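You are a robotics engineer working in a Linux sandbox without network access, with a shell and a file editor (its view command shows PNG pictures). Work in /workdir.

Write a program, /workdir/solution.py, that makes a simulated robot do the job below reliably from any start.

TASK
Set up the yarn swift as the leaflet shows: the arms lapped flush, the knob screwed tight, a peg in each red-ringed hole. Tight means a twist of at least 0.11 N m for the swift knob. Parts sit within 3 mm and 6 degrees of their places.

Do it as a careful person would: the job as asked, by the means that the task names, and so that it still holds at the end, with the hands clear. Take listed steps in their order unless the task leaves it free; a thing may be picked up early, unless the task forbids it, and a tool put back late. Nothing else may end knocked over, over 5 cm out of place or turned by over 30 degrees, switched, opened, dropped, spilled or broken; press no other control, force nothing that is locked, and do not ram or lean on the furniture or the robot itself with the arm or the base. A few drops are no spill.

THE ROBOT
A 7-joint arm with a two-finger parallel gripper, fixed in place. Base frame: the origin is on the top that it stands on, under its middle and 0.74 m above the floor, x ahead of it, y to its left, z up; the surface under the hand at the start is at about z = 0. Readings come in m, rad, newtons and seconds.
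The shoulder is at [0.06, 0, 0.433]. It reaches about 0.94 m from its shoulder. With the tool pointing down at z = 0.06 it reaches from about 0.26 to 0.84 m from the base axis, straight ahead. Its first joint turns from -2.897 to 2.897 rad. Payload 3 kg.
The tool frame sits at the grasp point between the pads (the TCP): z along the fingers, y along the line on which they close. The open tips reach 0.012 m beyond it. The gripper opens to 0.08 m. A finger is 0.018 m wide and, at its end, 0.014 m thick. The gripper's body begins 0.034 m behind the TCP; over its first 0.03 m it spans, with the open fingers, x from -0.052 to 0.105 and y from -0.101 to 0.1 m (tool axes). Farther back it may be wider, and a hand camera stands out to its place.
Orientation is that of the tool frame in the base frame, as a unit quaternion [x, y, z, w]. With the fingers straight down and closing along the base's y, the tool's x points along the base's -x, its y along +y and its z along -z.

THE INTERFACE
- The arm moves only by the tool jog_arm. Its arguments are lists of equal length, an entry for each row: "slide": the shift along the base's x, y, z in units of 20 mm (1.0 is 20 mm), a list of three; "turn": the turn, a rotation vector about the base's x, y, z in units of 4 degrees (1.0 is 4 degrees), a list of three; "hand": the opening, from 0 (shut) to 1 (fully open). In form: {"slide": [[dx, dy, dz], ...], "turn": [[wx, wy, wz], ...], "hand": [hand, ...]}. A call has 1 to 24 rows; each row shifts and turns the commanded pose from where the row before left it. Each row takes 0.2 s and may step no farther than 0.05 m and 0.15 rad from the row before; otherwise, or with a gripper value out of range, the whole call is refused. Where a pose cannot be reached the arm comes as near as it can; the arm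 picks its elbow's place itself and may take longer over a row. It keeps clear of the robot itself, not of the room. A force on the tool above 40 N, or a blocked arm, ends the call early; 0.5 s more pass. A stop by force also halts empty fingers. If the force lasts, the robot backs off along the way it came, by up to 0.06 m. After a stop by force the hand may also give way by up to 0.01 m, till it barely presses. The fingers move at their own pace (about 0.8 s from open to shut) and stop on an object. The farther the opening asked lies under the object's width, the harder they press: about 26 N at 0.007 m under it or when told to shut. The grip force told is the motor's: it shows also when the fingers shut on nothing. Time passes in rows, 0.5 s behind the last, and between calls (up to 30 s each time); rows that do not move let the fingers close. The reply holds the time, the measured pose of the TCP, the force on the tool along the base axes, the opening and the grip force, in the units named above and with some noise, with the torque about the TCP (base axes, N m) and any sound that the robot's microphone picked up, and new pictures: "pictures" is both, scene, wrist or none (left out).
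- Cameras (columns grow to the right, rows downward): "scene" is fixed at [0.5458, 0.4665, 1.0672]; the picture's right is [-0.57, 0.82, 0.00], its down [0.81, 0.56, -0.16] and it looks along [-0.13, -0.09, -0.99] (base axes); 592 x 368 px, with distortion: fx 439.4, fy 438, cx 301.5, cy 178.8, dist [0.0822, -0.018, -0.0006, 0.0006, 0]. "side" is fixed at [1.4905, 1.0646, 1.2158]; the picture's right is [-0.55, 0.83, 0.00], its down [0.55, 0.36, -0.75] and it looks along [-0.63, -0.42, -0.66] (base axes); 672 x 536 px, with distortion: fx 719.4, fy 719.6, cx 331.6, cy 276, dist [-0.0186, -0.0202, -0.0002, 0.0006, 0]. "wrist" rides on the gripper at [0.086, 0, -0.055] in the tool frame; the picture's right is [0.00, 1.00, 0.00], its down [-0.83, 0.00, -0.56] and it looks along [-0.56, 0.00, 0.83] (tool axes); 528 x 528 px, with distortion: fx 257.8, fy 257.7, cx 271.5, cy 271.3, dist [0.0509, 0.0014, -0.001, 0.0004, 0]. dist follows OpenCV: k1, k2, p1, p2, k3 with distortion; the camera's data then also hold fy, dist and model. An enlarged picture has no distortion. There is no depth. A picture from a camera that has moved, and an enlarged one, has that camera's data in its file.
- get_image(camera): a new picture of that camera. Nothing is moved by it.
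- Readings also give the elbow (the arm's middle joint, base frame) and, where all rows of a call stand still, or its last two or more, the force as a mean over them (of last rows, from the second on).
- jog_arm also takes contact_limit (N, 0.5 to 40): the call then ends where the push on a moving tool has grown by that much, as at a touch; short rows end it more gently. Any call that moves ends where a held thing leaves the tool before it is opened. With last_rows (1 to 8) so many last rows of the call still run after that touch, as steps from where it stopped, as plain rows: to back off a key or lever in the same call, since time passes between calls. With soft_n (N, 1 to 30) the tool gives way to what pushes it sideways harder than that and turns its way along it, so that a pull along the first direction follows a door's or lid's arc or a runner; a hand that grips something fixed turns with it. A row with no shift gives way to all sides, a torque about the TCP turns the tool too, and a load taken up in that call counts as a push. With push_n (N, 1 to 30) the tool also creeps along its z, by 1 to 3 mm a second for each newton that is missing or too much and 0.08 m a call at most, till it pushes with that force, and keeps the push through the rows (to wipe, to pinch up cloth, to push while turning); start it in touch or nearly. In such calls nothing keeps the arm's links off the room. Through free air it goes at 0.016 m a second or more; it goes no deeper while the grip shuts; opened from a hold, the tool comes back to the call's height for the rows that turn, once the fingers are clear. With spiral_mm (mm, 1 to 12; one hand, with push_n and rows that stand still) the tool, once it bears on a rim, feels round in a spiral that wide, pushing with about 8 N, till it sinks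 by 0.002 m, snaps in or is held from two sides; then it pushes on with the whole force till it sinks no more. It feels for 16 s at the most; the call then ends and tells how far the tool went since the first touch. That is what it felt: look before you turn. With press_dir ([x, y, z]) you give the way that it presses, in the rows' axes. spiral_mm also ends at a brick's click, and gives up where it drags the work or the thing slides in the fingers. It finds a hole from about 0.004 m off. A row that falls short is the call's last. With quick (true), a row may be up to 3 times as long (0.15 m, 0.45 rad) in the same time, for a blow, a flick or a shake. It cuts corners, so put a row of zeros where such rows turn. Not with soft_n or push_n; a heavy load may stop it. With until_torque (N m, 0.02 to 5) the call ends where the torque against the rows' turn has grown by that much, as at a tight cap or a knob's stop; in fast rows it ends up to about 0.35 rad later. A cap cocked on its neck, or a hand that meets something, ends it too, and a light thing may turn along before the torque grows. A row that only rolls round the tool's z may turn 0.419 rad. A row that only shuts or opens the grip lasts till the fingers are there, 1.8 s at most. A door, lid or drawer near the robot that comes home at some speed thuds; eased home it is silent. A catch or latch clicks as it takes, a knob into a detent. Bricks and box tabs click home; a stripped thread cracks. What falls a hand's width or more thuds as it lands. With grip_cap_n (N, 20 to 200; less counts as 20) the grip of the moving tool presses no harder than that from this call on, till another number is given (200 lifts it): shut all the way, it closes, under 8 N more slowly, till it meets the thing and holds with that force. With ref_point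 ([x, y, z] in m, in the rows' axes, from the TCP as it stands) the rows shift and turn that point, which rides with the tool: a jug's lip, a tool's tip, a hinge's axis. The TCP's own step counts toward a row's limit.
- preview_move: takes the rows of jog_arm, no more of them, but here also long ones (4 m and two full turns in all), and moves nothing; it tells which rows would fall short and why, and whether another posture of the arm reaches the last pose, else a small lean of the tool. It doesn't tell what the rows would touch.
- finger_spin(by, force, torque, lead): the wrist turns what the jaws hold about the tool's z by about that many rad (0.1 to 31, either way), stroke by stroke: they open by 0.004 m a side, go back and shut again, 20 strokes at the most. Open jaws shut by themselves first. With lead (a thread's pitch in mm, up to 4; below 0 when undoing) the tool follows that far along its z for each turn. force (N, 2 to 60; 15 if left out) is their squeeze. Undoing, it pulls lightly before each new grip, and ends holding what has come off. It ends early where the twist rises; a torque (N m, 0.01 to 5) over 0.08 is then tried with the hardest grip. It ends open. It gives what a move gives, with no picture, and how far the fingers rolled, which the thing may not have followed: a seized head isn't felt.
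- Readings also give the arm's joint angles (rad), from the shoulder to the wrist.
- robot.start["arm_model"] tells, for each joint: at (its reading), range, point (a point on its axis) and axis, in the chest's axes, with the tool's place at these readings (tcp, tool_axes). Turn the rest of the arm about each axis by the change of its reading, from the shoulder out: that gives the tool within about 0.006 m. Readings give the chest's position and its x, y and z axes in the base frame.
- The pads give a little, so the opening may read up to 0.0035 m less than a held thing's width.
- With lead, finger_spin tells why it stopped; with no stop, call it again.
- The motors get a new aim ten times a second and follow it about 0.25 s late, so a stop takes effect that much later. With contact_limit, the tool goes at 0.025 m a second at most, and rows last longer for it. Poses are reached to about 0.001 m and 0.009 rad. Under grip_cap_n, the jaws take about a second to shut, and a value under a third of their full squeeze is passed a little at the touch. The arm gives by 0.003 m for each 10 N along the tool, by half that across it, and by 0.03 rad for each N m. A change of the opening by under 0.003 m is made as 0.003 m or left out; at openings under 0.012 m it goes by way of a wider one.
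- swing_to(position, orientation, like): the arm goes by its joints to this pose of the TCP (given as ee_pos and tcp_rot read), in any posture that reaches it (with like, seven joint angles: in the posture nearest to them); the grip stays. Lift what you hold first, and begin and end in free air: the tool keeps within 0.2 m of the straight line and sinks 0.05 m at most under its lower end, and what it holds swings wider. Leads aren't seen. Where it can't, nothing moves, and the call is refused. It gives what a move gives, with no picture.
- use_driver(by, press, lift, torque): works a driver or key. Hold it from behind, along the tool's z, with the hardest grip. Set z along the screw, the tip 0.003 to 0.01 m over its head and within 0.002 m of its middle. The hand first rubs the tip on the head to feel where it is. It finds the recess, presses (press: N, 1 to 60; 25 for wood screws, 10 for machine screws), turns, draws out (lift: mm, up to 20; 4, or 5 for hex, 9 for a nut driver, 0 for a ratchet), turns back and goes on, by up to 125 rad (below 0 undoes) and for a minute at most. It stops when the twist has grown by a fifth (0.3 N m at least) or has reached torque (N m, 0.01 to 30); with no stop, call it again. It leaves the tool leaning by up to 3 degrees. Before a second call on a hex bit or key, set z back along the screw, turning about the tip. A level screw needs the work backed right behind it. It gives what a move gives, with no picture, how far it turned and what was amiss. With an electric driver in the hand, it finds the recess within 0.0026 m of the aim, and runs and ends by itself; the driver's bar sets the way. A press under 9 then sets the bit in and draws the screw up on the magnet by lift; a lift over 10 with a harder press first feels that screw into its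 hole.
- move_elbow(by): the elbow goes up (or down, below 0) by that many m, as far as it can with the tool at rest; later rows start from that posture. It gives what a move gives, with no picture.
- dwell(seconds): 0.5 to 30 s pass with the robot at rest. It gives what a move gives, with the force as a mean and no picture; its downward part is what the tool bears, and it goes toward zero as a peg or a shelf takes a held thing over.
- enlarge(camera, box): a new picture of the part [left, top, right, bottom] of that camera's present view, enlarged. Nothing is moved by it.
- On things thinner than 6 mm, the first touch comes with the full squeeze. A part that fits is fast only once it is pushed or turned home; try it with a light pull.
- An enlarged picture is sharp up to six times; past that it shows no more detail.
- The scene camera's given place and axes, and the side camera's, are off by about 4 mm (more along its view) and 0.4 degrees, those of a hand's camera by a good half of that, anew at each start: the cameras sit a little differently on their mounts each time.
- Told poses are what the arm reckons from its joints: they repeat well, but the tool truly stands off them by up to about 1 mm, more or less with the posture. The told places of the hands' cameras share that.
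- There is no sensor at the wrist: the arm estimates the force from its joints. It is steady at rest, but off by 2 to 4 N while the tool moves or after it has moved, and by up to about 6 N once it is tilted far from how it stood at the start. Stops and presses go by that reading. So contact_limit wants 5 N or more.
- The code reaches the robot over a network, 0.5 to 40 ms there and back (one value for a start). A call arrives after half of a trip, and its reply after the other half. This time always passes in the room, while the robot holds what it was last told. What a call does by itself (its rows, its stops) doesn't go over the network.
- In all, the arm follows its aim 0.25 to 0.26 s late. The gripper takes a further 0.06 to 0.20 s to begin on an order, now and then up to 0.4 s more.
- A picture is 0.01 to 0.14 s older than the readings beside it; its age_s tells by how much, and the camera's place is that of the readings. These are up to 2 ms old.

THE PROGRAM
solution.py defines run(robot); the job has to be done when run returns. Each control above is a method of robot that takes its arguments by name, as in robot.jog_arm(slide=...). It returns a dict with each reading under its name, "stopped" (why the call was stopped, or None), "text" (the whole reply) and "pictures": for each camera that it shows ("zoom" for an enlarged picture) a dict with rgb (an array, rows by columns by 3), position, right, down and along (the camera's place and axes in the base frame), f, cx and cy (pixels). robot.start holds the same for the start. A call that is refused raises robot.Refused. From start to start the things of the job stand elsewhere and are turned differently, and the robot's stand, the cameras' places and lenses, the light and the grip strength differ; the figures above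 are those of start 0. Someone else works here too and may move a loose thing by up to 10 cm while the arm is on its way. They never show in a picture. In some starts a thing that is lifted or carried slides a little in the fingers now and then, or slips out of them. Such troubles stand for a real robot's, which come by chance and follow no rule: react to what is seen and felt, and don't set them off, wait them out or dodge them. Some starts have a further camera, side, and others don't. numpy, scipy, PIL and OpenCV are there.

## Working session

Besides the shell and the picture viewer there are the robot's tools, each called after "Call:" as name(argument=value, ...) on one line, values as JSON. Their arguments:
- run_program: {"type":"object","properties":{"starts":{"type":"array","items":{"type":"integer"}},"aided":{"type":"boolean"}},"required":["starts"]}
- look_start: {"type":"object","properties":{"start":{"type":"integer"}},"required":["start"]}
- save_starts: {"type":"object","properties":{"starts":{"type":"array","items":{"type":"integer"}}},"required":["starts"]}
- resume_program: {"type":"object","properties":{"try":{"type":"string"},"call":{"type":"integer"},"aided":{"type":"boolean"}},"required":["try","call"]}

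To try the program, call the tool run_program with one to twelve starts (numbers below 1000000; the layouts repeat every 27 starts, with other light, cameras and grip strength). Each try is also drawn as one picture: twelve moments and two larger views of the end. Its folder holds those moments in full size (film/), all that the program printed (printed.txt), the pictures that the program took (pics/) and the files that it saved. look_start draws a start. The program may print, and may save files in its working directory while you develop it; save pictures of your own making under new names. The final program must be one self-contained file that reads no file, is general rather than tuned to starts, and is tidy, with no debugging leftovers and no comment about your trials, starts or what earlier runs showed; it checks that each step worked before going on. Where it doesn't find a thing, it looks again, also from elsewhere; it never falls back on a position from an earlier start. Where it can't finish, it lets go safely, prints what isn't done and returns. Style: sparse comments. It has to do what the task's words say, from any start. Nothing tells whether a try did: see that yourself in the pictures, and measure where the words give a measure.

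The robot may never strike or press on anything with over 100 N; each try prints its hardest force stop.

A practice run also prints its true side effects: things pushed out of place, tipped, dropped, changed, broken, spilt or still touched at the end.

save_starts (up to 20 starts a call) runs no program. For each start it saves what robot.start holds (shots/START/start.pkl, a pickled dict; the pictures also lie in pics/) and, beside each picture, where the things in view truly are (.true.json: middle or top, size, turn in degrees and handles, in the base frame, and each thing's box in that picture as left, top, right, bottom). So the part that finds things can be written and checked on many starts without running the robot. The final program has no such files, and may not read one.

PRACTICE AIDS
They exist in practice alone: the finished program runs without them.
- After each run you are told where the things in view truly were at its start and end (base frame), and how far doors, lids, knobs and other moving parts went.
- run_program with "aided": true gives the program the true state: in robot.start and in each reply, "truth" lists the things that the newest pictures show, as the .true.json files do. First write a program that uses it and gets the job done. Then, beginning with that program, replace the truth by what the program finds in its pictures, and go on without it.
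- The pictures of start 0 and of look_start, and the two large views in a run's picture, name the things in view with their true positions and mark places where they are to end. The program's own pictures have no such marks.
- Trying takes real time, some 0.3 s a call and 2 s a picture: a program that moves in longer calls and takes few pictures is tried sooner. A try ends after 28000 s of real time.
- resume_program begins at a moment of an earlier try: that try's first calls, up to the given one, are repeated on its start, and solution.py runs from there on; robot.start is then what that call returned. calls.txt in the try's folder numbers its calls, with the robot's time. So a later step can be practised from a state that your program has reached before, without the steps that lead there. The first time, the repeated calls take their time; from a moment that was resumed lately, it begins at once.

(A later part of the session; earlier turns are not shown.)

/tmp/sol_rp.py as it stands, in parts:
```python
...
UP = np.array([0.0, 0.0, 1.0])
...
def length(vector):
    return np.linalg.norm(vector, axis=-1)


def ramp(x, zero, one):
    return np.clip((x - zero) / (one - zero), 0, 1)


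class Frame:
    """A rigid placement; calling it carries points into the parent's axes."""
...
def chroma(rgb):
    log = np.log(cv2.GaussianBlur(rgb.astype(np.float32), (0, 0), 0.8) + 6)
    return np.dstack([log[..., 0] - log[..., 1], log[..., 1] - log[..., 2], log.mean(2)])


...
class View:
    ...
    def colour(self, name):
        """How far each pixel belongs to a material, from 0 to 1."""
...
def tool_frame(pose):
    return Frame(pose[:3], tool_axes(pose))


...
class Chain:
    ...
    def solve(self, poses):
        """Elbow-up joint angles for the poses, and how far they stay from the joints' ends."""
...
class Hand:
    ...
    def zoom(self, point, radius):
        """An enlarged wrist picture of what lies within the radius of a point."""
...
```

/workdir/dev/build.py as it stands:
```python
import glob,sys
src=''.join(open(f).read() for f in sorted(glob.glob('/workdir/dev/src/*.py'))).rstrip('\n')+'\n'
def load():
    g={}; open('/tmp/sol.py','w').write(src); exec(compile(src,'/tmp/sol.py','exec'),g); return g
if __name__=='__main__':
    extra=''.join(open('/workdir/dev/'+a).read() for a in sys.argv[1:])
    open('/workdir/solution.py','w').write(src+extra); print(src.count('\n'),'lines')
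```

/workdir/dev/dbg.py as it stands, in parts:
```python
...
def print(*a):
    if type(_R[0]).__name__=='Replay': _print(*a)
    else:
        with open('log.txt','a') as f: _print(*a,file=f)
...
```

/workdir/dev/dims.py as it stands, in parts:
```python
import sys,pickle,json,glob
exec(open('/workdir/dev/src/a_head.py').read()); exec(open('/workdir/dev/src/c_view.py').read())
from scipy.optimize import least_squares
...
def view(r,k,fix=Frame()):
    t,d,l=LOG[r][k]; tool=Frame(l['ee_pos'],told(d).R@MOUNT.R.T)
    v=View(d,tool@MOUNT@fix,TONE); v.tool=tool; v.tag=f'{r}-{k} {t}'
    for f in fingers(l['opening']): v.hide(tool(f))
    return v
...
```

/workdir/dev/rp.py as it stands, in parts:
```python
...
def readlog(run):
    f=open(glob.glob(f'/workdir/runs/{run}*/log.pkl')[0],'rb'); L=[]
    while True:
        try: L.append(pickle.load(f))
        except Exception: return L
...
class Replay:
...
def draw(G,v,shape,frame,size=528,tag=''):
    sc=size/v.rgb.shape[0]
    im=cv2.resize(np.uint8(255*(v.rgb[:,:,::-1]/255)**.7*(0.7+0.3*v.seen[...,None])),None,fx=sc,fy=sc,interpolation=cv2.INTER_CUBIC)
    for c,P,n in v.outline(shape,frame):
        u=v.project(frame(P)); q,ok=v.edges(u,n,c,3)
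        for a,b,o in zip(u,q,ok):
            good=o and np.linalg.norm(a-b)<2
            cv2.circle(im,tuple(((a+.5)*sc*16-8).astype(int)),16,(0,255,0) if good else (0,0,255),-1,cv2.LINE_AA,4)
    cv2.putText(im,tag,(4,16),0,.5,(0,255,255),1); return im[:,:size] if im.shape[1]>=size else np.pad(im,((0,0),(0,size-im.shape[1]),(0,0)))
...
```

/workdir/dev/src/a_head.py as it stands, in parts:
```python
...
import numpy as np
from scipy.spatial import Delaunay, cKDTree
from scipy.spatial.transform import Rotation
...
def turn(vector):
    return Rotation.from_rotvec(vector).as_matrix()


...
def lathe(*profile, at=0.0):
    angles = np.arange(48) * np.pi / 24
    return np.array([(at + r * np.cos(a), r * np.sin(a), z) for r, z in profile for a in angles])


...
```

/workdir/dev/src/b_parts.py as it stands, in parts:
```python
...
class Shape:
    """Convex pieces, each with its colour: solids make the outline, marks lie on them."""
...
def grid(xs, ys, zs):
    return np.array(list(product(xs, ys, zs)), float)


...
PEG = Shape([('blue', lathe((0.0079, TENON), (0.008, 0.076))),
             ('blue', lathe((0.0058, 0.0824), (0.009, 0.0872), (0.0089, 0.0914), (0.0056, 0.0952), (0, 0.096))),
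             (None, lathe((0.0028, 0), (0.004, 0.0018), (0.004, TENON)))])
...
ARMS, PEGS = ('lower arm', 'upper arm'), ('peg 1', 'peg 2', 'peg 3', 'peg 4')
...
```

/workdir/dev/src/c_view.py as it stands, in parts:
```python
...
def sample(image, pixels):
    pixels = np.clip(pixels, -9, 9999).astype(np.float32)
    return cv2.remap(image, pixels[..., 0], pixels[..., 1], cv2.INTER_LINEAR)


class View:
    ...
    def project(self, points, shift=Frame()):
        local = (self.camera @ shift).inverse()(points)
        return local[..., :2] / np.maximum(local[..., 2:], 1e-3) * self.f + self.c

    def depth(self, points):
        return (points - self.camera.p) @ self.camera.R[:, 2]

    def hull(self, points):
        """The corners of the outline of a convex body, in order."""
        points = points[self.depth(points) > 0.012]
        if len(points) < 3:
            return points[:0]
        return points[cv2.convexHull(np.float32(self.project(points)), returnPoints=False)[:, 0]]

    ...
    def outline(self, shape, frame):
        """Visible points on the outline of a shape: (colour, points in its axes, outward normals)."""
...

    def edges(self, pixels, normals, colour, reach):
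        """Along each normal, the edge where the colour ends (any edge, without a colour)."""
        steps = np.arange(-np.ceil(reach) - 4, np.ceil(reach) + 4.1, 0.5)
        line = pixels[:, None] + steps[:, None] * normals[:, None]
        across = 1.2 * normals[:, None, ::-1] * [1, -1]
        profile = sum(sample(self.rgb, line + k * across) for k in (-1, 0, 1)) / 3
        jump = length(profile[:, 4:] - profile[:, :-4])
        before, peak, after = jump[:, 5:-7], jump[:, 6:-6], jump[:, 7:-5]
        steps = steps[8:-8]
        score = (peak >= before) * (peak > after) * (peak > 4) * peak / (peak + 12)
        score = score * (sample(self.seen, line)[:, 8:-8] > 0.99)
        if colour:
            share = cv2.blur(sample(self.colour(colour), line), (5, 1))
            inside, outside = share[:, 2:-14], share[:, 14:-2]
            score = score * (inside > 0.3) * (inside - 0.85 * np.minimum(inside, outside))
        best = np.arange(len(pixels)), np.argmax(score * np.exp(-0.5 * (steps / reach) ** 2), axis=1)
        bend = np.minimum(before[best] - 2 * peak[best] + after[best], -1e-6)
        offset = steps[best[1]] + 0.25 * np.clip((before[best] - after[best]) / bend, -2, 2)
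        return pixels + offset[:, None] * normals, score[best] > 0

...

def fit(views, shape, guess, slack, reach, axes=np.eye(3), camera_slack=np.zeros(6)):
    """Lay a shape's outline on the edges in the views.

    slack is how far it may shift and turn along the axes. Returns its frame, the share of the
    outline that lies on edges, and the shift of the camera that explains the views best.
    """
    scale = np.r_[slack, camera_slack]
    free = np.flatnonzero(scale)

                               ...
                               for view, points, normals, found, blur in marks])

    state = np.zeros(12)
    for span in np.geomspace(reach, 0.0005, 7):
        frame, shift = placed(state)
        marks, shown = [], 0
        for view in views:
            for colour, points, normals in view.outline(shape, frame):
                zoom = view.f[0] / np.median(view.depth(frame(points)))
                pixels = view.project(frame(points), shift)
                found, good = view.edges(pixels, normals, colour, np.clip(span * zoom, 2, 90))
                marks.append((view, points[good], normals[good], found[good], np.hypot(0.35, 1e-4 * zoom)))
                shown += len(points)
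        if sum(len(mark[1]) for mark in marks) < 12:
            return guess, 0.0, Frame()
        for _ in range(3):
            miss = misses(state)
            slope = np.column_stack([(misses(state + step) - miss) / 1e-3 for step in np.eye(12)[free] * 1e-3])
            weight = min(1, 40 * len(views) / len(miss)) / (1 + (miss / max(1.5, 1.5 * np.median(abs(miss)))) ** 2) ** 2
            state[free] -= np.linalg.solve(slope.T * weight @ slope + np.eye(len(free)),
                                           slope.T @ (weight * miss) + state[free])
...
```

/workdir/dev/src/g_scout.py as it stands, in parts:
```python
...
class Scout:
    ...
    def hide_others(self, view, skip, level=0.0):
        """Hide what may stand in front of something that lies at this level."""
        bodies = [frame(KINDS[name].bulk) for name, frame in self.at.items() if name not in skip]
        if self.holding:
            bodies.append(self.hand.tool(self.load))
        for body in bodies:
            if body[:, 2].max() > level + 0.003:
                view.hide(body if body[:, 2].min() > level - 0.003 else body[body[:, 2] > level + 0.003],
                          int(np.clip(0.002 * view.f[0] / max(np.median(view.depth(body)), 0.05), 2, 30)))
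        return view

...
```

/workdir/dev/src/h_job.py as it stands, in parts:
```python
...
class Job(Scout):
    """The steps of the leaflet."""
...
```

```bash
cd /workdir/runs; sh() { grep -v "^ *>" $1/log.txt | sed -e 's/stopped in row \([0-9]*\): the force on the tool changed.*/touch \1/' | cut -c1-170; }; for s in 2 3 6; do echo == $s; sh 015_start$s | grep -A30 "confirm\['knob" | grep -v "locate\|calls"; done
```

```text
== 2
 confirm['knob'] #127 ->  [645.   44.7  68. ] y0.0 t[0. 0.] truth [0.645, 0.045, 0.082] y-124.0 t0 q[1.0]
  measure_held[] #138 -> True [-1.7 -0.1 73.1] up [-4.3  0.2] q[0.66, 0.65, 0.62, 0.54, 0.56] pose [ 0.5758 -0.0759  0.1529  1.0401 -0.0102] q3 0.18
  measure_cross['lower arm'] #140 -> True [644.6  44.6  48.9] y59.3 t[ 0.3 -0.1] truth [0.645, 0.045, 0.058] y59.0 t0 q[0.97]
   #143 t386.3 jog_arm [0.5702, -0.0819, 0.1272] F [1.5, -1.1, 3.1] op 0.0153 touch 8
 confirm['peg 1'] #148 ->  [573.2 -75.8  52.1] y59.3 t[0. 0.] truth [0.513, -0.163, 0.009] y143.0 t89 q[0.0]
  measure_held[] #159 -> True [-3.7  0.3 77.8] up [-1.5  0.7] q[0.43, 0.52, 0.42, 0.38, 0.43] pose [ 0.7159  0.1651  0.153   1.0373 -0.0015] q3 0.192
  measure_cross['lower arm'] #161 -> True [644.8  44.6  48.5] y59.4 t[ 0.2 -0.3] truth [0.645, 0.045, 0.058] y59.0 t0 q[0.98]
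 confirm['peg 2'] #170 ->  [716.1 165.   51.9] y59.4 t[0. 0.] truth [0.713, 0.159, 0.115] y59.0 t0 q[0.46]
  measure_held[] #182 -> True [ 6.4  0.1 75.2] up [-6.7  0.1] q[0.53, 0.55, 0.43, 0.5, 0.51] pose [ 0.764  -0.0266  0.161   2.6081 -0.1485] q3 0.513
  measure_cross['upper arm'] #184 -> True [645.   44.   49.1] y149.3 t[0.2 0.2] truth [0.645, 0.045, 0.058] y59.0 t0 q[1.0]
   #188 t450.1 jog_arm [0.7689, -0.0281, 0.1289] F [0.8, -0.8, 3.0] op 0.0153 touch 8
 confirm['peg 3'] #193 ->  [765.4 -27.4  51.9] y149.3 t[0. 0.] truth [0.724, -0.002, 0.076] y68.0 t89 q[0.16]
  measure_held[] #204 -> True [-2.9  0.1 75.9] up [ 0.7 -0.2] q[0.5, 0.55, 0.54, 0.46, 0.5] pose [0.5256 0.1145 0.1545 2.6075 0.    ] q3 0.572
  measure_cross['upper arm'] #206 -> True [644.1  44.4  49. ] y149.7 t[0.3 0.4] truth [0.644, 0.045, 0.058] y-30.0 t180 q[1.0]
   #210 t479.6 jog_arm [0.5259, 0.1148, 0.1289] F [2.4, -0.3, 4.5] op 0.0148 touch 8
 confirm['peg 4'] #215 ->  [523.3 115.1  52.2] y149.7 t[0. 0.] truth [0.389, 0.194, 0.009] y75.0 t89 q[0.0]
== 3
 confirm['knob'] #120 ->  [484.1  23.9  68. ] y0.0 t[0. 0.] truth [0.485, 0.023, 0.082] y159.0 t0 q[0.99]
  measure_held[] #133 -> True [ 0.4  0.2 68.3] up [-0.4 -0.2] q[0.62, 0.55, 0.43, 0.59, 0.48] pose [ 0.3558 -0.0286  0.1539  0.3842 -0.0035] q3 0.278
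  measure_cross['lower arm'] #135 -> True [484.1  23.3  49.3] y21.4 t[ 0.1 -0.3] truth [0.485, 0.023, 0.058] y-159.0 t0 q[0.98]
 confirm['peg 4'] #144 ->  [353.8 -27.7  52.2] y21.4 t[0. 0.] truth [0.354, -0.027, 0.1] y-143.0 t0 q[0.66]
  measure_held[] #155 -> True [-11.7  -0.2  80.7] up [6.8 0.4] q[0.37, 0.51, 0.55, 0.38, 0.64] pose [0.6148 0.0742 0.1541 0.3734 0.1452] q3 0.391
  measure_cross['lower arm'] #157 -> True [484.1  23.1  49.3] y21.0 t[ 0.1 -0.4] truth [0.485, 0.023, 0.058] y-159.0 t0 q[0.99]
  measure_held[] #160 -> True [-11.9  -0.2  81.1] up [6.1 0.5] q[0.62, 0.47, 0.49, 0.57, 0.47] pose [0.6128 0.0729 0.1673 0.3663 0.1193] q3 0.407
  measure_cross['lower arm'] #162 -> True [484.1  23.2  49.4] y21.0 t[ 0.1 -0.2] truth [0.485, 0.023, 0.058] y-159.0 t0 q[0.99]
   #166 t402.9 jog_arm [0.6128, 0.0715, 0.1363] F [0.7, -0.8, 2.7] op 0.0152 touch 8
 confirm['peg 3'] #171 ->  [614.9  73.2  52.5] y21.0 t[0. 0.] truth [0.631, 0.136, 0.057] y45.0 t0 q[0.0]
  measure_held[] #183 -> True [-0.1 -0.1 70.2] up [-0.8  0.2] q[0.64, 0.53, 0.48, 0.52, 0.52] pose [ 0.5338 -0.1076  0.1554 -1.2082  0.0061] q3 0.145
  measure_cross['upper arm'] #185 -> True [484.8  23.3  49.5] y110.8 t[0.1 0. ] truth [0.485, 0.023, 0.058] y111.0 t180 q[0.98]
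 confirm['peg 2'] #194 ->  [ 534.6 -107.5   52.5] y110.8 t[0. 0.] truth [0.534, -0.107, 0.1] y-40.0 t0 q[0.67]
  measure_held[] #207 -> True [-15.   -0.5  76.4] up [ 0.6 -0.6] q[0.51, 0.52, 0.55, 0.51, 0.5] pose [0.4354 0.1542 0.1533 1.9366 0.1495] q3 0.593
  measure_cross['upper arm'] #209 -> True [484.7  23.4  49.5] y111.0 t[ 0. -0.] truth [0.484, 0.023, 0.058] y-159.0 t0 q[1.0]
  measure_held[] #212 -> True [-16.3  -0.4  77.3] up [-0.4 -1. ] q[0.47, 0.46, 0.36, 0.41, 0.38] pose [0.439  0.1409 0.1627 1.9334 0.0089] q3 0.702
  measure_cross['upper arm'] #214 -> True [484.7  23.3  49.4] y111.0 t[ 0.1 -0.1] truth [0.484, 0.023, 0.058] y-159.0 t0 q[0.99]
   #216 t468.7 jog_arm [0.4407, 0.1381, 0.1285] F [0.0, -1.0, 2.5] op 0.015 touch 8
 confirm['peg 1'] #221 ->  [434.6 154.   52.6] y111.0 t[0. 0.] truth [0.455, 0.096, 0.075] y18.0 t89 q[0.0]
== 6
 confirm['knob'] #124 ->  [562.8 127.2  68. ] y0.0 t[0. 0.] truth [0.564, 0.127, 0.082] y177.0 t0 q[0.99]
  measure_held[] #137 -> True [-1.1  0.5 81. ] up [ 0.6 -0.3] q[0.58, 0.57, 0.57, 0.58, 0.59] pose [ 0.4642  0.0283  0.1541  0.7885 -0.0026] q3 0.175
  measure_cross['lower arm'] #139 -> True [563.3 126.4  48.8] y45.1 t[0.6 0. ] truth [0.563, 0.128, 0.058] y46.0 t0 q[0.88]
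  measure_held[] #142 -> True [-3.5  0.6 76.4] up [ 4.5 -0.4] q[0.54, 0.59, 0.6, 0.64, 0.58] pose [0.4644 0.0267 0.1664 0.7885 0.0055] q3 0.199
  measure_cross['lower arm'] #144 -> True [562.7 126.8  49.2] y45.1 t[ 0.2 -0.1] truth [0.563, 0.128, 0.058] y46.0 t0 q[0.98]
   #146 t363.7 jog_arm [0.4669, 0.0285, 0.1274] F [-0.5, -1.4, 2.8] op 0.0152 touch 9
 confirm['peg 1'] #151 ->  [463.9  27.6  52.4] y45.1 t[0. 0.] truth [0.497, 0.06, 0.076] y-32.0 t89 q[0.16]
  measure_held[] #164 -> True [ 8.5  0.4 79.6] up [-7.4  0. ] q[0.37, 0.39, 0.34, 0.38, 0.46] pose [ 0.6608  0.2256  0.1553  0.7931 -0.1477] q3 0.258
  measure_cross['lower arm'] #166 -> True [561.5 127.9  49. ] y45.4 t[-0.1  0.1] truth [0.564, 0.128, 0.058] y46.0 t0 q[0.99]
 confirm['peg 4'] #175 ->  [659.8 227.6  52. ] y45.4 t[0. 0.] truth [0.661, 0.228, 0.1] y-150.0 t0 q[0.39]
  measure_held[] #186 -> True [ 0.2 -0.2 70.5] up [-1.8  0.3] q[0.74, 0.67, 0.77] pose [ 0.662   0.0301  0.1526 -0.7814  0.0063] q3 -0.007
  measure_cross['upper arm'] #188 -> True [563.  128.4  49.2] y135.2 t[0.1 0.1] truth [0.564, 0.128, 0.058] y46.0 t0 q[1.0]
 confirm['peg 2'] #197 ->  [662.5  29.8  52.2] y135.2 t[0. 0.] truth [0.664, 0.03, 0.1] y136.0 t0 q[0.8]
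  measure_held[] #211 -> True [ 0.1 -0.  70.4] up [-2.1  0.1] q[0.73, 0.6, 0.64, 0.67, 0.61] pose [ 0.4631  0.2276  0.1544 -0.7796 -0.0026] q3 0.084
  measure_cross['upper arm'] #213 -> True [561.9 127.   49.6] y135.4 t[-0.5 -0.3] truth [0.563, 0.128, 0.058] y46.0 t0 q[1.0]
 confirm['peg 3'] #222 ->  [462.1 225.3  52.2] y135.4 t[0. 0.] truth [0.463, 0.225, 0.1] y136.0 t0 q[0.88]
```

```bash
cd /workdir/dev; python3 rp.py 015_start2 138 159 >/dev/null; cp ../view/r.png /tmp/a.png; python3 rp.py 015_start6 137 186 > /dev/null; cp ../view/r.png /tmp/b.png;  python3 rp.py 015_start3 133 155 > /dev/null; python3 -c "
import cv2,numpy as np
cv2.imwrite('/workdir/view/r.png',np.vstack([cv2.imread(f) for f in ('/tmp/a.png','/tmp/b.png','/workdir/view/r.png')]))"
```

```text
(no output)
```

View /workdir/view/r.png

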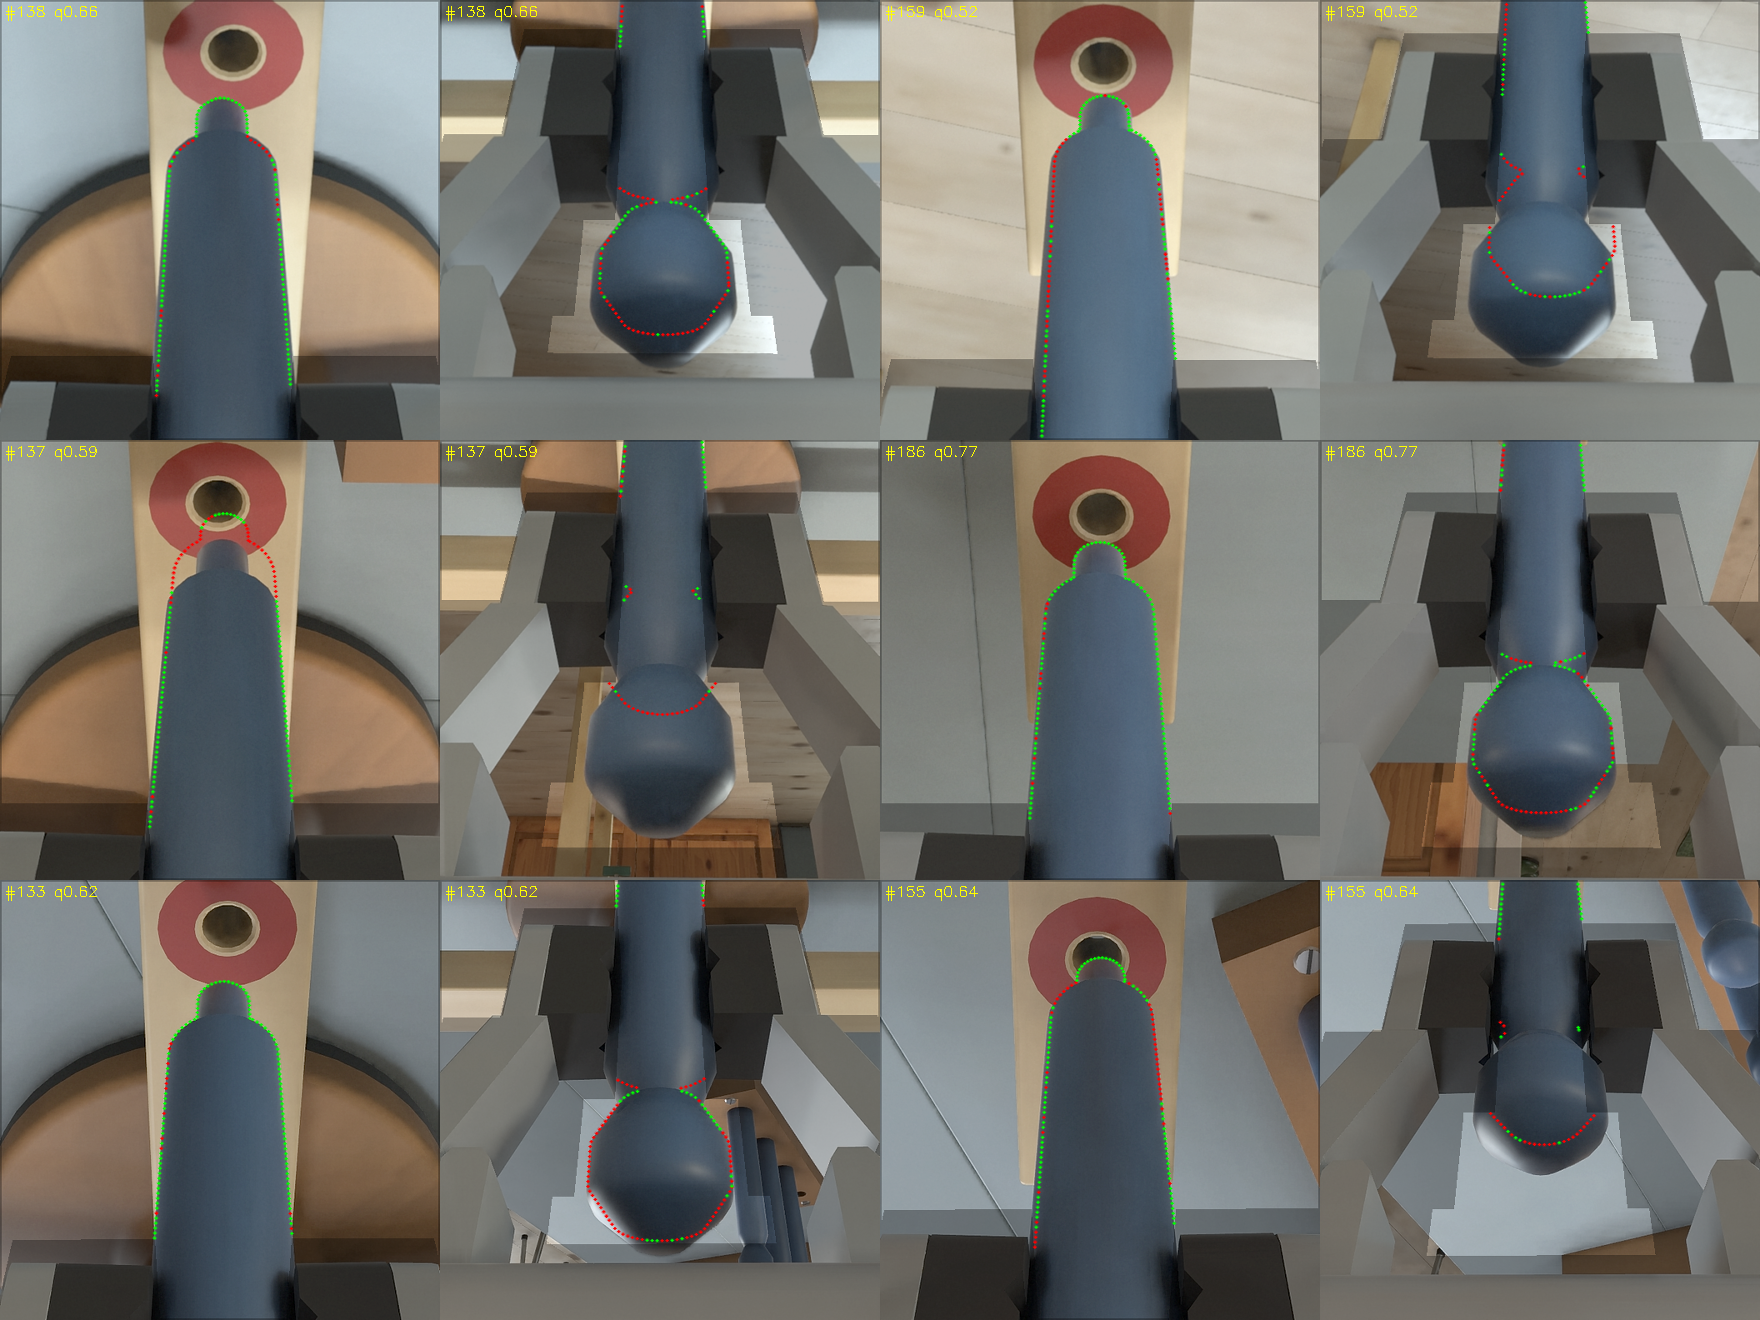

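```bash
cd /workdir/dev; cat > harvest.py <<'E'
"""harvest.py RUNS... : stores every fit-based measurement (self state + replies) for offline tests"""
import sys,pickle,glob,os,io,contextlib,copy,numpy as np,rp
def fr(f): return None if f is None else (f.p.copy(),f.R.copy())
for path in [p for a in sys.argv[1:] for p in sorted(glob.glob(f'/workdir/runs/{a}*'))]:
    run=os.path.basename(path)
    if not os.path.exists(path+'/log.pkl'): continue
    G=rp.load(run); R=rp.Replay(run,G); out=[]; Job=G['Job']
    def wrap(name):
        old=getattr(Job,name)
        def new(s,*a,**k):
            rec=dict(run=run,what=name,args=a,n0=R.n,at={n:fr(f) for n,f in s.at.items()},held=fr(s.held),holding=s.holding,built=list(s.built),shift=fr(s.hand.wrist_shift),tone=s.hand.tone,state={k:v for k,v in s.hand.state.items() if k not in('pictures','truth')})
            r=old(s,*a,**k); rec.update(n1=R.n,result=r,held1=fr(s.held),at1={n:fr(f) for n,f in s.at.items()},truth=copy.deepcopy(R.truth)); out.append(rec); return r
        setattr(Job,name,new)
    for n in ('locate','measure_held','measure_foot','measure_cross','confirm'):
        if hasattr(Job,n): wrap(n)
    with contextlib.redirect_stdout(io.StringIO()):
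        try: G['run'](R)
        except rp.End: pass
    pickle.dump(out,open(path+'/meas.pkl','wb')); print(run,len(out),R.n,len(R.L))
E
cat > meas.py <<'E'
import sys,pickle,glob,os,numpy as np,rp,cv2
import build; G=build.load(); globals().update(G)
np.set_printoptions(precision=1,suppress=True,linewidth=190)
_L={}
class Pics:
    """serves logged pictures of one measurement; a zoom is the logged one nearest to the box asked"""
    def __init__(s,rec):
        if rec['run'] not in _L: _L.clear(); _L[rec['run']]=rp.readlog(rec['run'])
        s.L=_L[rec['run']]; s.start=rp.dec(s.L[0][2]); n=rec['n0']+1; a=b=rec['n1']
        pic=lambda k: k<len(s.L) and s.L[k][0] in('enlarge','get_image')
        while pic(a-1): a-=1
        while pic(b+1): b+=1
        s.calls=s.L[a:b+1]; s.state=s.L[a-1][2]
    def get_image(s,camera): return rp.dec([c for c in s.calls if c[0]=='get_image'][0][2])
    def enlarge(s,camera,box): return rp.dec(min([c for c in s.calls if c[0]=='enlarge'],key=lambda c:np.abs(np.subtract(c[1]['box'],box)).sum())[2])
def job(rec):
    P=Pics(rec); j=Job(P); j.hand.state=P.state; j.at.update({n:Frame(*f) for n,f in rec['at'].items()}); j.held=rec['held'] and Frame(*rec['held']); j.holding=rec['holding']; j.built=list(rec['built']); j.hand.wrist_shift=Frame(*rec['shift']); j.hand.tone=rec['tone']; return j
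def recs(what,runs=('01','02','03','04')):
    for a in runs:
        for f in sorted(glob.glob(f'/workdir/runs/{a}*/meas.pkl')):
            for r in pickle.load(open(f,'rb')):
                if r['what']==what: yield r
def truth(rec,key,p):
    T=[t for n,l in rec['truth'].items() if key.split()[-1] in n or key.split()[0] in n for t in l if 'lantern' not in n]
    return min(T,key=lambda t:length(np.array(t['centre'])-p)) if T else None
E
python3 harvest.py 014 015
cat > m2.py <<'E'
from meas import *
ims=[]; last=None
for r in recs('measure_held'):
    if r['holding'] in PEGS and (r['run'])!=last and r['run']!='014_start0':
        last=r['run']; j=job(r); part=tool_frame(j.hand.pose)@j.held
        for z in (.025,.083):
            v=j.hand.zoom(part(UP*z),.03); c=chroma(v.rgb)-v.tone
            a=rp.draw(G,v,PEG,j.hand.tool@j.held,400,last); b=cv2.resize(np.uint8(255*np.dstack([v.colour('blue'),ramp(c[...,2],-.3,-.9)*.7,v.colour('blue')*0])),(400,400)); ims+=[a,b]
rp.grid(ims,cols=4)
E
python3 m2.py
```

```text
014_start0 35 205 206
015_start1 27 150 151
015_start2 34 216 217
015_start3 43 222 223
015_start4 12 109 110
015_start5 33 207 208
015_start6 37 223 224
```

View /workdir/view/r.png

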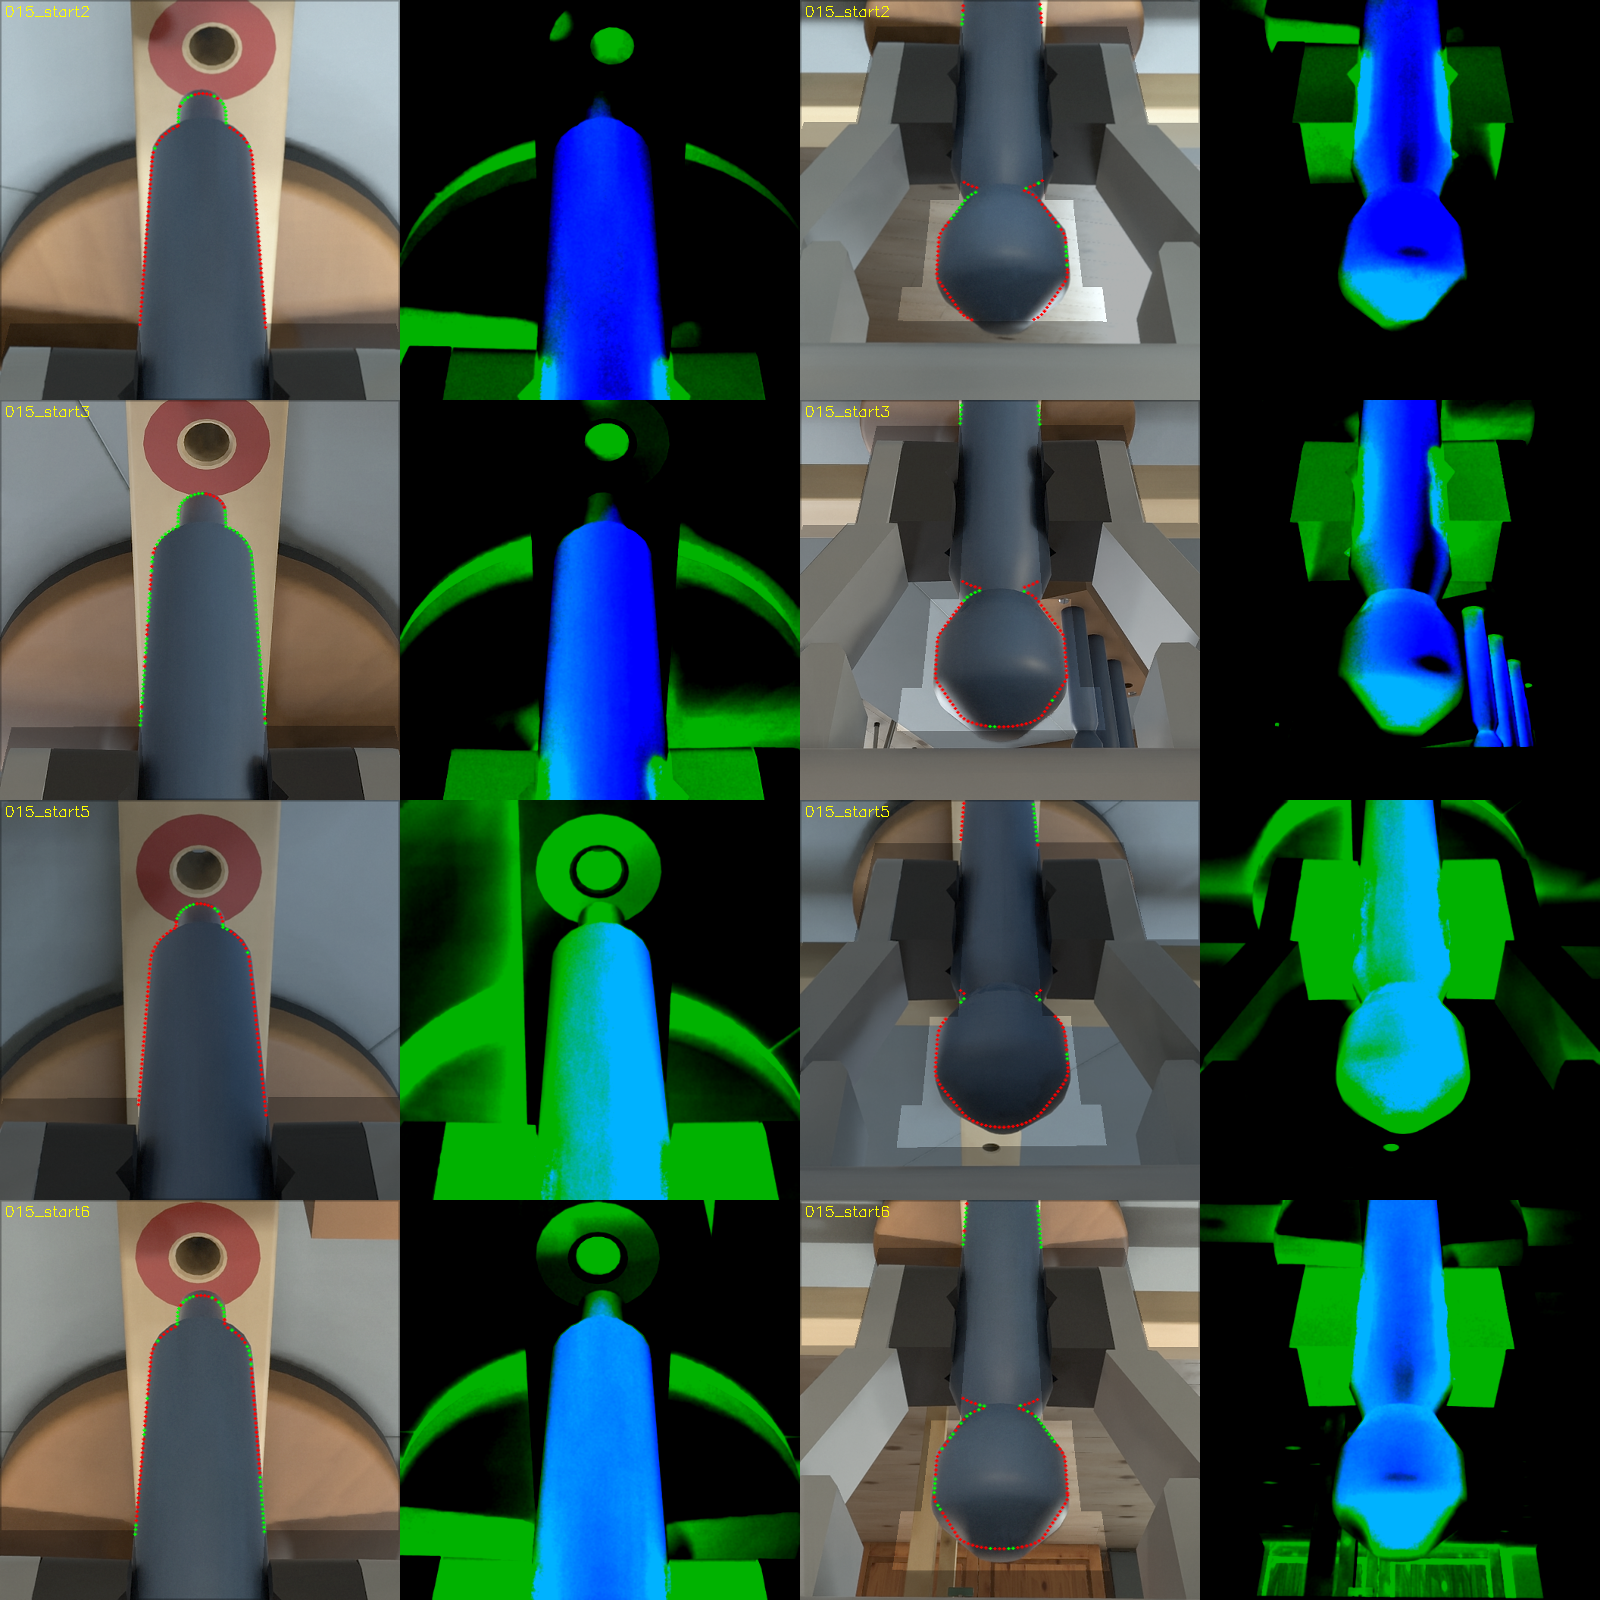

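```bash
cd /workdir/dev; cat > sub.py <<'E'
def sub(p,a,b,n=1):
    p='/workdir/dev/src/'+p; s=open(p).read(); assert s.count(a)==n,(p,a,s.count(a)); open(p,'w').write(s.replace(a,b))
def between(p,a,b,new):
    p='/workdir/dev/src/'+p; s=open(p).read(); assert s.count(a)==1,(p,a,s.count(a)); i=s.index(a); j=s.index(b,i+len(a)) if b else len(s); open(p,'w').write(s[:i]+new+s[j:])
E
python3 - <<'E'
from sub import *
between('c_view.py','    def edges(self','def fit(','''    def edges(self, points, normals, colour, reach, shift=Frame()):
        """Along each normal, the edge where the colour ends (any edge, without a colour)."""
        pixels, zoom = self.project(points, shift), self.zoom(points)
        reach, deep = np.clip(reach * zoom, 2, 90), int(max(4, 0.0024 * zoom))
        count = int(2 * reach) + 1
        steps = np.arange(-count - deep - 4, count + deep + 5) / 2
        line = pixels[:, None] + steps[:, None] * normals[:, None]
        across = 1.2 * normals[:, None, ::-1] * [1, -1]
        profile = sum(sample(self.rgb, line + k * across) for k in (-1, 0, 1)) / 3
        jump = length(np.roll(profile, 2, 1) - np.roll(profile, -2, 1))[:, 2:-2]
        steps, line = steps[2:-2], line[:, 2:-2]
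        before, after = np.roll(jump, 1, 1), np.roll(jump, -1, 1)
        floor = np.maximum(3 + 2 * np.percentile(jump, 25), 0.25 * maximum_filter1d(jump, 2 * deep + 1))
        score = (jump >= before) * (jump > after) * (jump > floor) * jump / (jump + 20)
        score *= (sample(self.seen, line) > 0.99) * (abs(steps) <= count / 2) * np.exp(-0.5 * (steps / reach) ** 2)
        if colour:
            share = cv2.blur(sample(self.colour(colour), line), (5, 1))
            inside = np.roll(maximum_filter1d(share, deep - 1), deep // 2 + 3, 1)
            outside = np.roll(share, -6, 1)
            score *= (inside > 0.3) * (inside - 0.85 * np.minimum(inside, outside))
        best = np.arange(len(pixels)), np.argmax(score, axis=1)
        bend = np.minimum(before[best] - 2 * jump[best] + after[best], -1e-6)
        offset = steps[best[1]] + 0.25 * np.clip((before[best] - after[best]) / bend, -2, 2)
        return pixels + offset[:, None] * normals, score[best] > 0

    def match(self, shape, frame):
        """The share of a shape's outline that lies on edges, as a mean over its visible pieces."""
        shares = []
        for colour, points, normals in self.outline(shape, frame):
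            points = frame(points)
            found, good = self.edges(points, normals, colour, 0.001)
            if len(points) >= 8:
                shares.append(np.mean(good & (length(found - self.project(points)) < max(1, 0.0004 * self.zoom(points)))))
        return np.mean(shares) if shares else 0.0


''')
sub('c_view.py','''                zoom = view.f[0] / np.median(view.depth(frame(points)))
                pixels = view.project(frame(points), shift)
                found, good = view.edges(pixels, normals, colour, np.clip(span * zoom, 2, 90))
                marks.append((view, points[good], normals[good], found[good], np.hypot(0.35, 1e-4 * zoom)))
''','''                found, good = view.edges(frame(points), normals, colour, span, shift)
                blur = np.hypot(0.35, 1e-4 * view.zoom(frame(points)))
                marks.append((view, points[good], normals[good], found[good], blur))
''')
sub('c_view.py','''    def hull(self''','''    def zoom(self, points):
        """Pixels to the metre at these points."""
        return self.f[0] / max(np.median(self.depth(points)), 0.05)

    def hull(self''')
sub('g_scout.py',"int(np.clip(0.002 * view.f[0] / max(np.median(view.depth(body)), 0.05), 2, 30))","int(np.clip(0.002 * view.zoom(body), 2, 30))")
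sub('a_head.py',"from scipy.spatial import","from scipy.ndimage import maximum_filter1d\nfrom scipy.spatial import")
s=open('rp.py').read().replace("q,ok=v.edges(u,n,c,3)","q,ok=v.edges(frame(P),n,c,.001)").replace("np.linalg.norm(a-b)<2","np.linalg.norm(a-b)<max(1,.0003*v.zoom(frame(P)))"); open('rp.py','w').write(s)
E
cat > m3.py <<'E'
from meas import *
np.set_printoptions(precision=4)
D=dict(pt=.004,pc0=.0028,pcz=.0018,pr=.0079,pr2=.008,pz2=.076,ph0=.0824,phr0=.0058,ph1=.0872,phr1=.009,ph2=.0914,phr2=.0089,ph3=.0952,phr3=.0056,ph4=.096,pz=.015)
def shape(d):
    g=type('o',(),d)
    return Shape([('blue',lathe((g.pr,g.pz),(g.pr2,g.pz2))),('blue',lathe((g.phr0,g.ph0),(g.phr1,g.ph1),(g.phr2,g.ph2),(g.phr3,g.ph3),(0,g.ph4))),(None,lathe((g.pc0,0),(g.pt,g.pcz),(g.pt,.015)))])
groups=[]; seen=set()
for r in recs('measure_held',['015']):
    if r['holding'] in PEGS and (r['run'],r['holding']) not in seen:
        seen.add((r['run'],r['holding'])); j=job(r); part=tool_frame(j.hand.pose)@j.held
        V=[j.hand.zoom(part(UP*z),.03) for z in (.025,.083)]; groups.append((V,j.hand.tool,j.held))
names=list(D); x=np.zeros(len(names)+6*len(groups)); sig=np.r_[[.001]*len(names),[.0007,.0006,.0004,.004,.01,.0001]*len(groups)]
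def one(x,k):
    V,tool,held=groups[k]; y=x[len(names)+6*k:][:6]
    return shape({n:D[n]+x[i] for i,n in enumerate(names)}),tool@Frame(y[:3],turn(y[3:]))@held
def sd(v,P,q):
    h=v.project(v.hull(P)); e=np.roll(h,-1,0)-h; n=e[:,::-1]*[1,-1]/length(e)[:,None]
    return (q@n.T-(h*n).sum(1)).max(1)
for span in (.002,.0015,.001,.001,.0007,.0005):
    obs=[]
    for k,g in enumerate(groups):
        s,f=one(x,k); o=[]
        for v in g[0]:
          for c,P,n in v.outline(s,f):
            u=v.project(f(P)); q,ok=v.edges(f(P),n,c,span); i=np.argmin([abs(sd(v,f(p),u)).mean() for _,p in s.solids]); o.append((v,i,q[ok],1e-4*v.zoom(f(P))))
        obs.append(o)
    def res(x,k): s,f=one(x,k); return np.concatenate([sd(v,f(s.solids[i][1]),q)/b for v,i,q,b in obs[k]])
    for it in range(2):
        H=np.eye(len(x)); b=x/sig; allr=[]
        for k in range(len(groups)):
            idx=list(range(len(names)))+list(range(len(names)+6*k,len(names)+6*k+6)); r=res(x,k); allr.append(r)
            J=np.column_stack([(res(x+np.eye(len(x))[i]*sig*.01,k)-r)/.01 for i in idx]); w=.25/(1+(r/max(1.5,1.5*np.median(abs(r))))**2)**2
            H[np.ix_(idx,idx)]+=J.T*w@J; b[idx]+=J.T@(w*r)
        x-=np.linalg.solve(H,b)*sig
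    print(span,np.median(abs(np.concatenate(allr))))
print({n:float(round(D[n]+x[k],5)) for k,n in enumerate(names)}); print((x[len(names):].reshape(-1,6)*1000).round(1))
rp.grid([rp.draw(G,v,*one(x,k),400) for k in (0,2,5,7,9,13) for v in groups[k][0]],cols=4)
E
python3 m3.py
```

```text
0.002 0.4384503013538601
0.0015 0.24430566422140532
0.001 0.22559650276626378
0.001 0.2260406755807591
0.0007 0.22364831169437954
0.0005 0.21170719895762424
{'pt': 0.00404, 'pc0': 0.0028, 'pcz': 0.00097, 'pr': 0.00801, 'pr2': 0.00806, 'pz2': 0.07651, 'ph0': 0.08221, 'phr0': 0.00555, 'ph1': 0.08717, 'phr1': 0.00899, 'ph2': 0.09215, 'phr2': 0.00902, 'ph3': 0.09588, 'phr3': 0.00427, 'ph4': 0.096, 'pz': 0.01476}
[[  0.3   0.1   0.3   2.8  -3.3   0. ]
 [  0.4   0.1   0.2  -5.9   4.    0. ]
 [  0.1   0.1  -0.4   3.1  -2.7  -0. ]
 [  0.1   0.1   0.2  -6.    1.8   0. ]
 [ -0.3  -0.1  -0.1  -4.3   0.3  -0. ]
 [  0.5  -0.1   0.    1.6   8.4   0. ]
 [  0.4  -0.   -0.5   1.3   4.1  -0. ]
 [ -0.1  -0.1   0.1  -3.3   0.6  -0. ]
 [ -0.2   0.2   0.1  -1.9  -0.   -0. ]
 [ -0.6   0.2  -0.1   5.3  -2.3   0. ]
 [ -0.5   0.2   0.2  -3.5 -10.4  -0. ]
 [ -0.4   0.2  -0.   -2.8   0.1   0. ]
 [  0.5  -0.    0.1  -2.7  -1.2  -0. ]
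 [  0.2   0.1  -0.1   2.2  -2.8  -0. ]
 [ -0.5  -0.    0.2   4.9   3.7   0. ]
 [  0.3  -0.   -0.3   3.6   5.   -0. ]]
```

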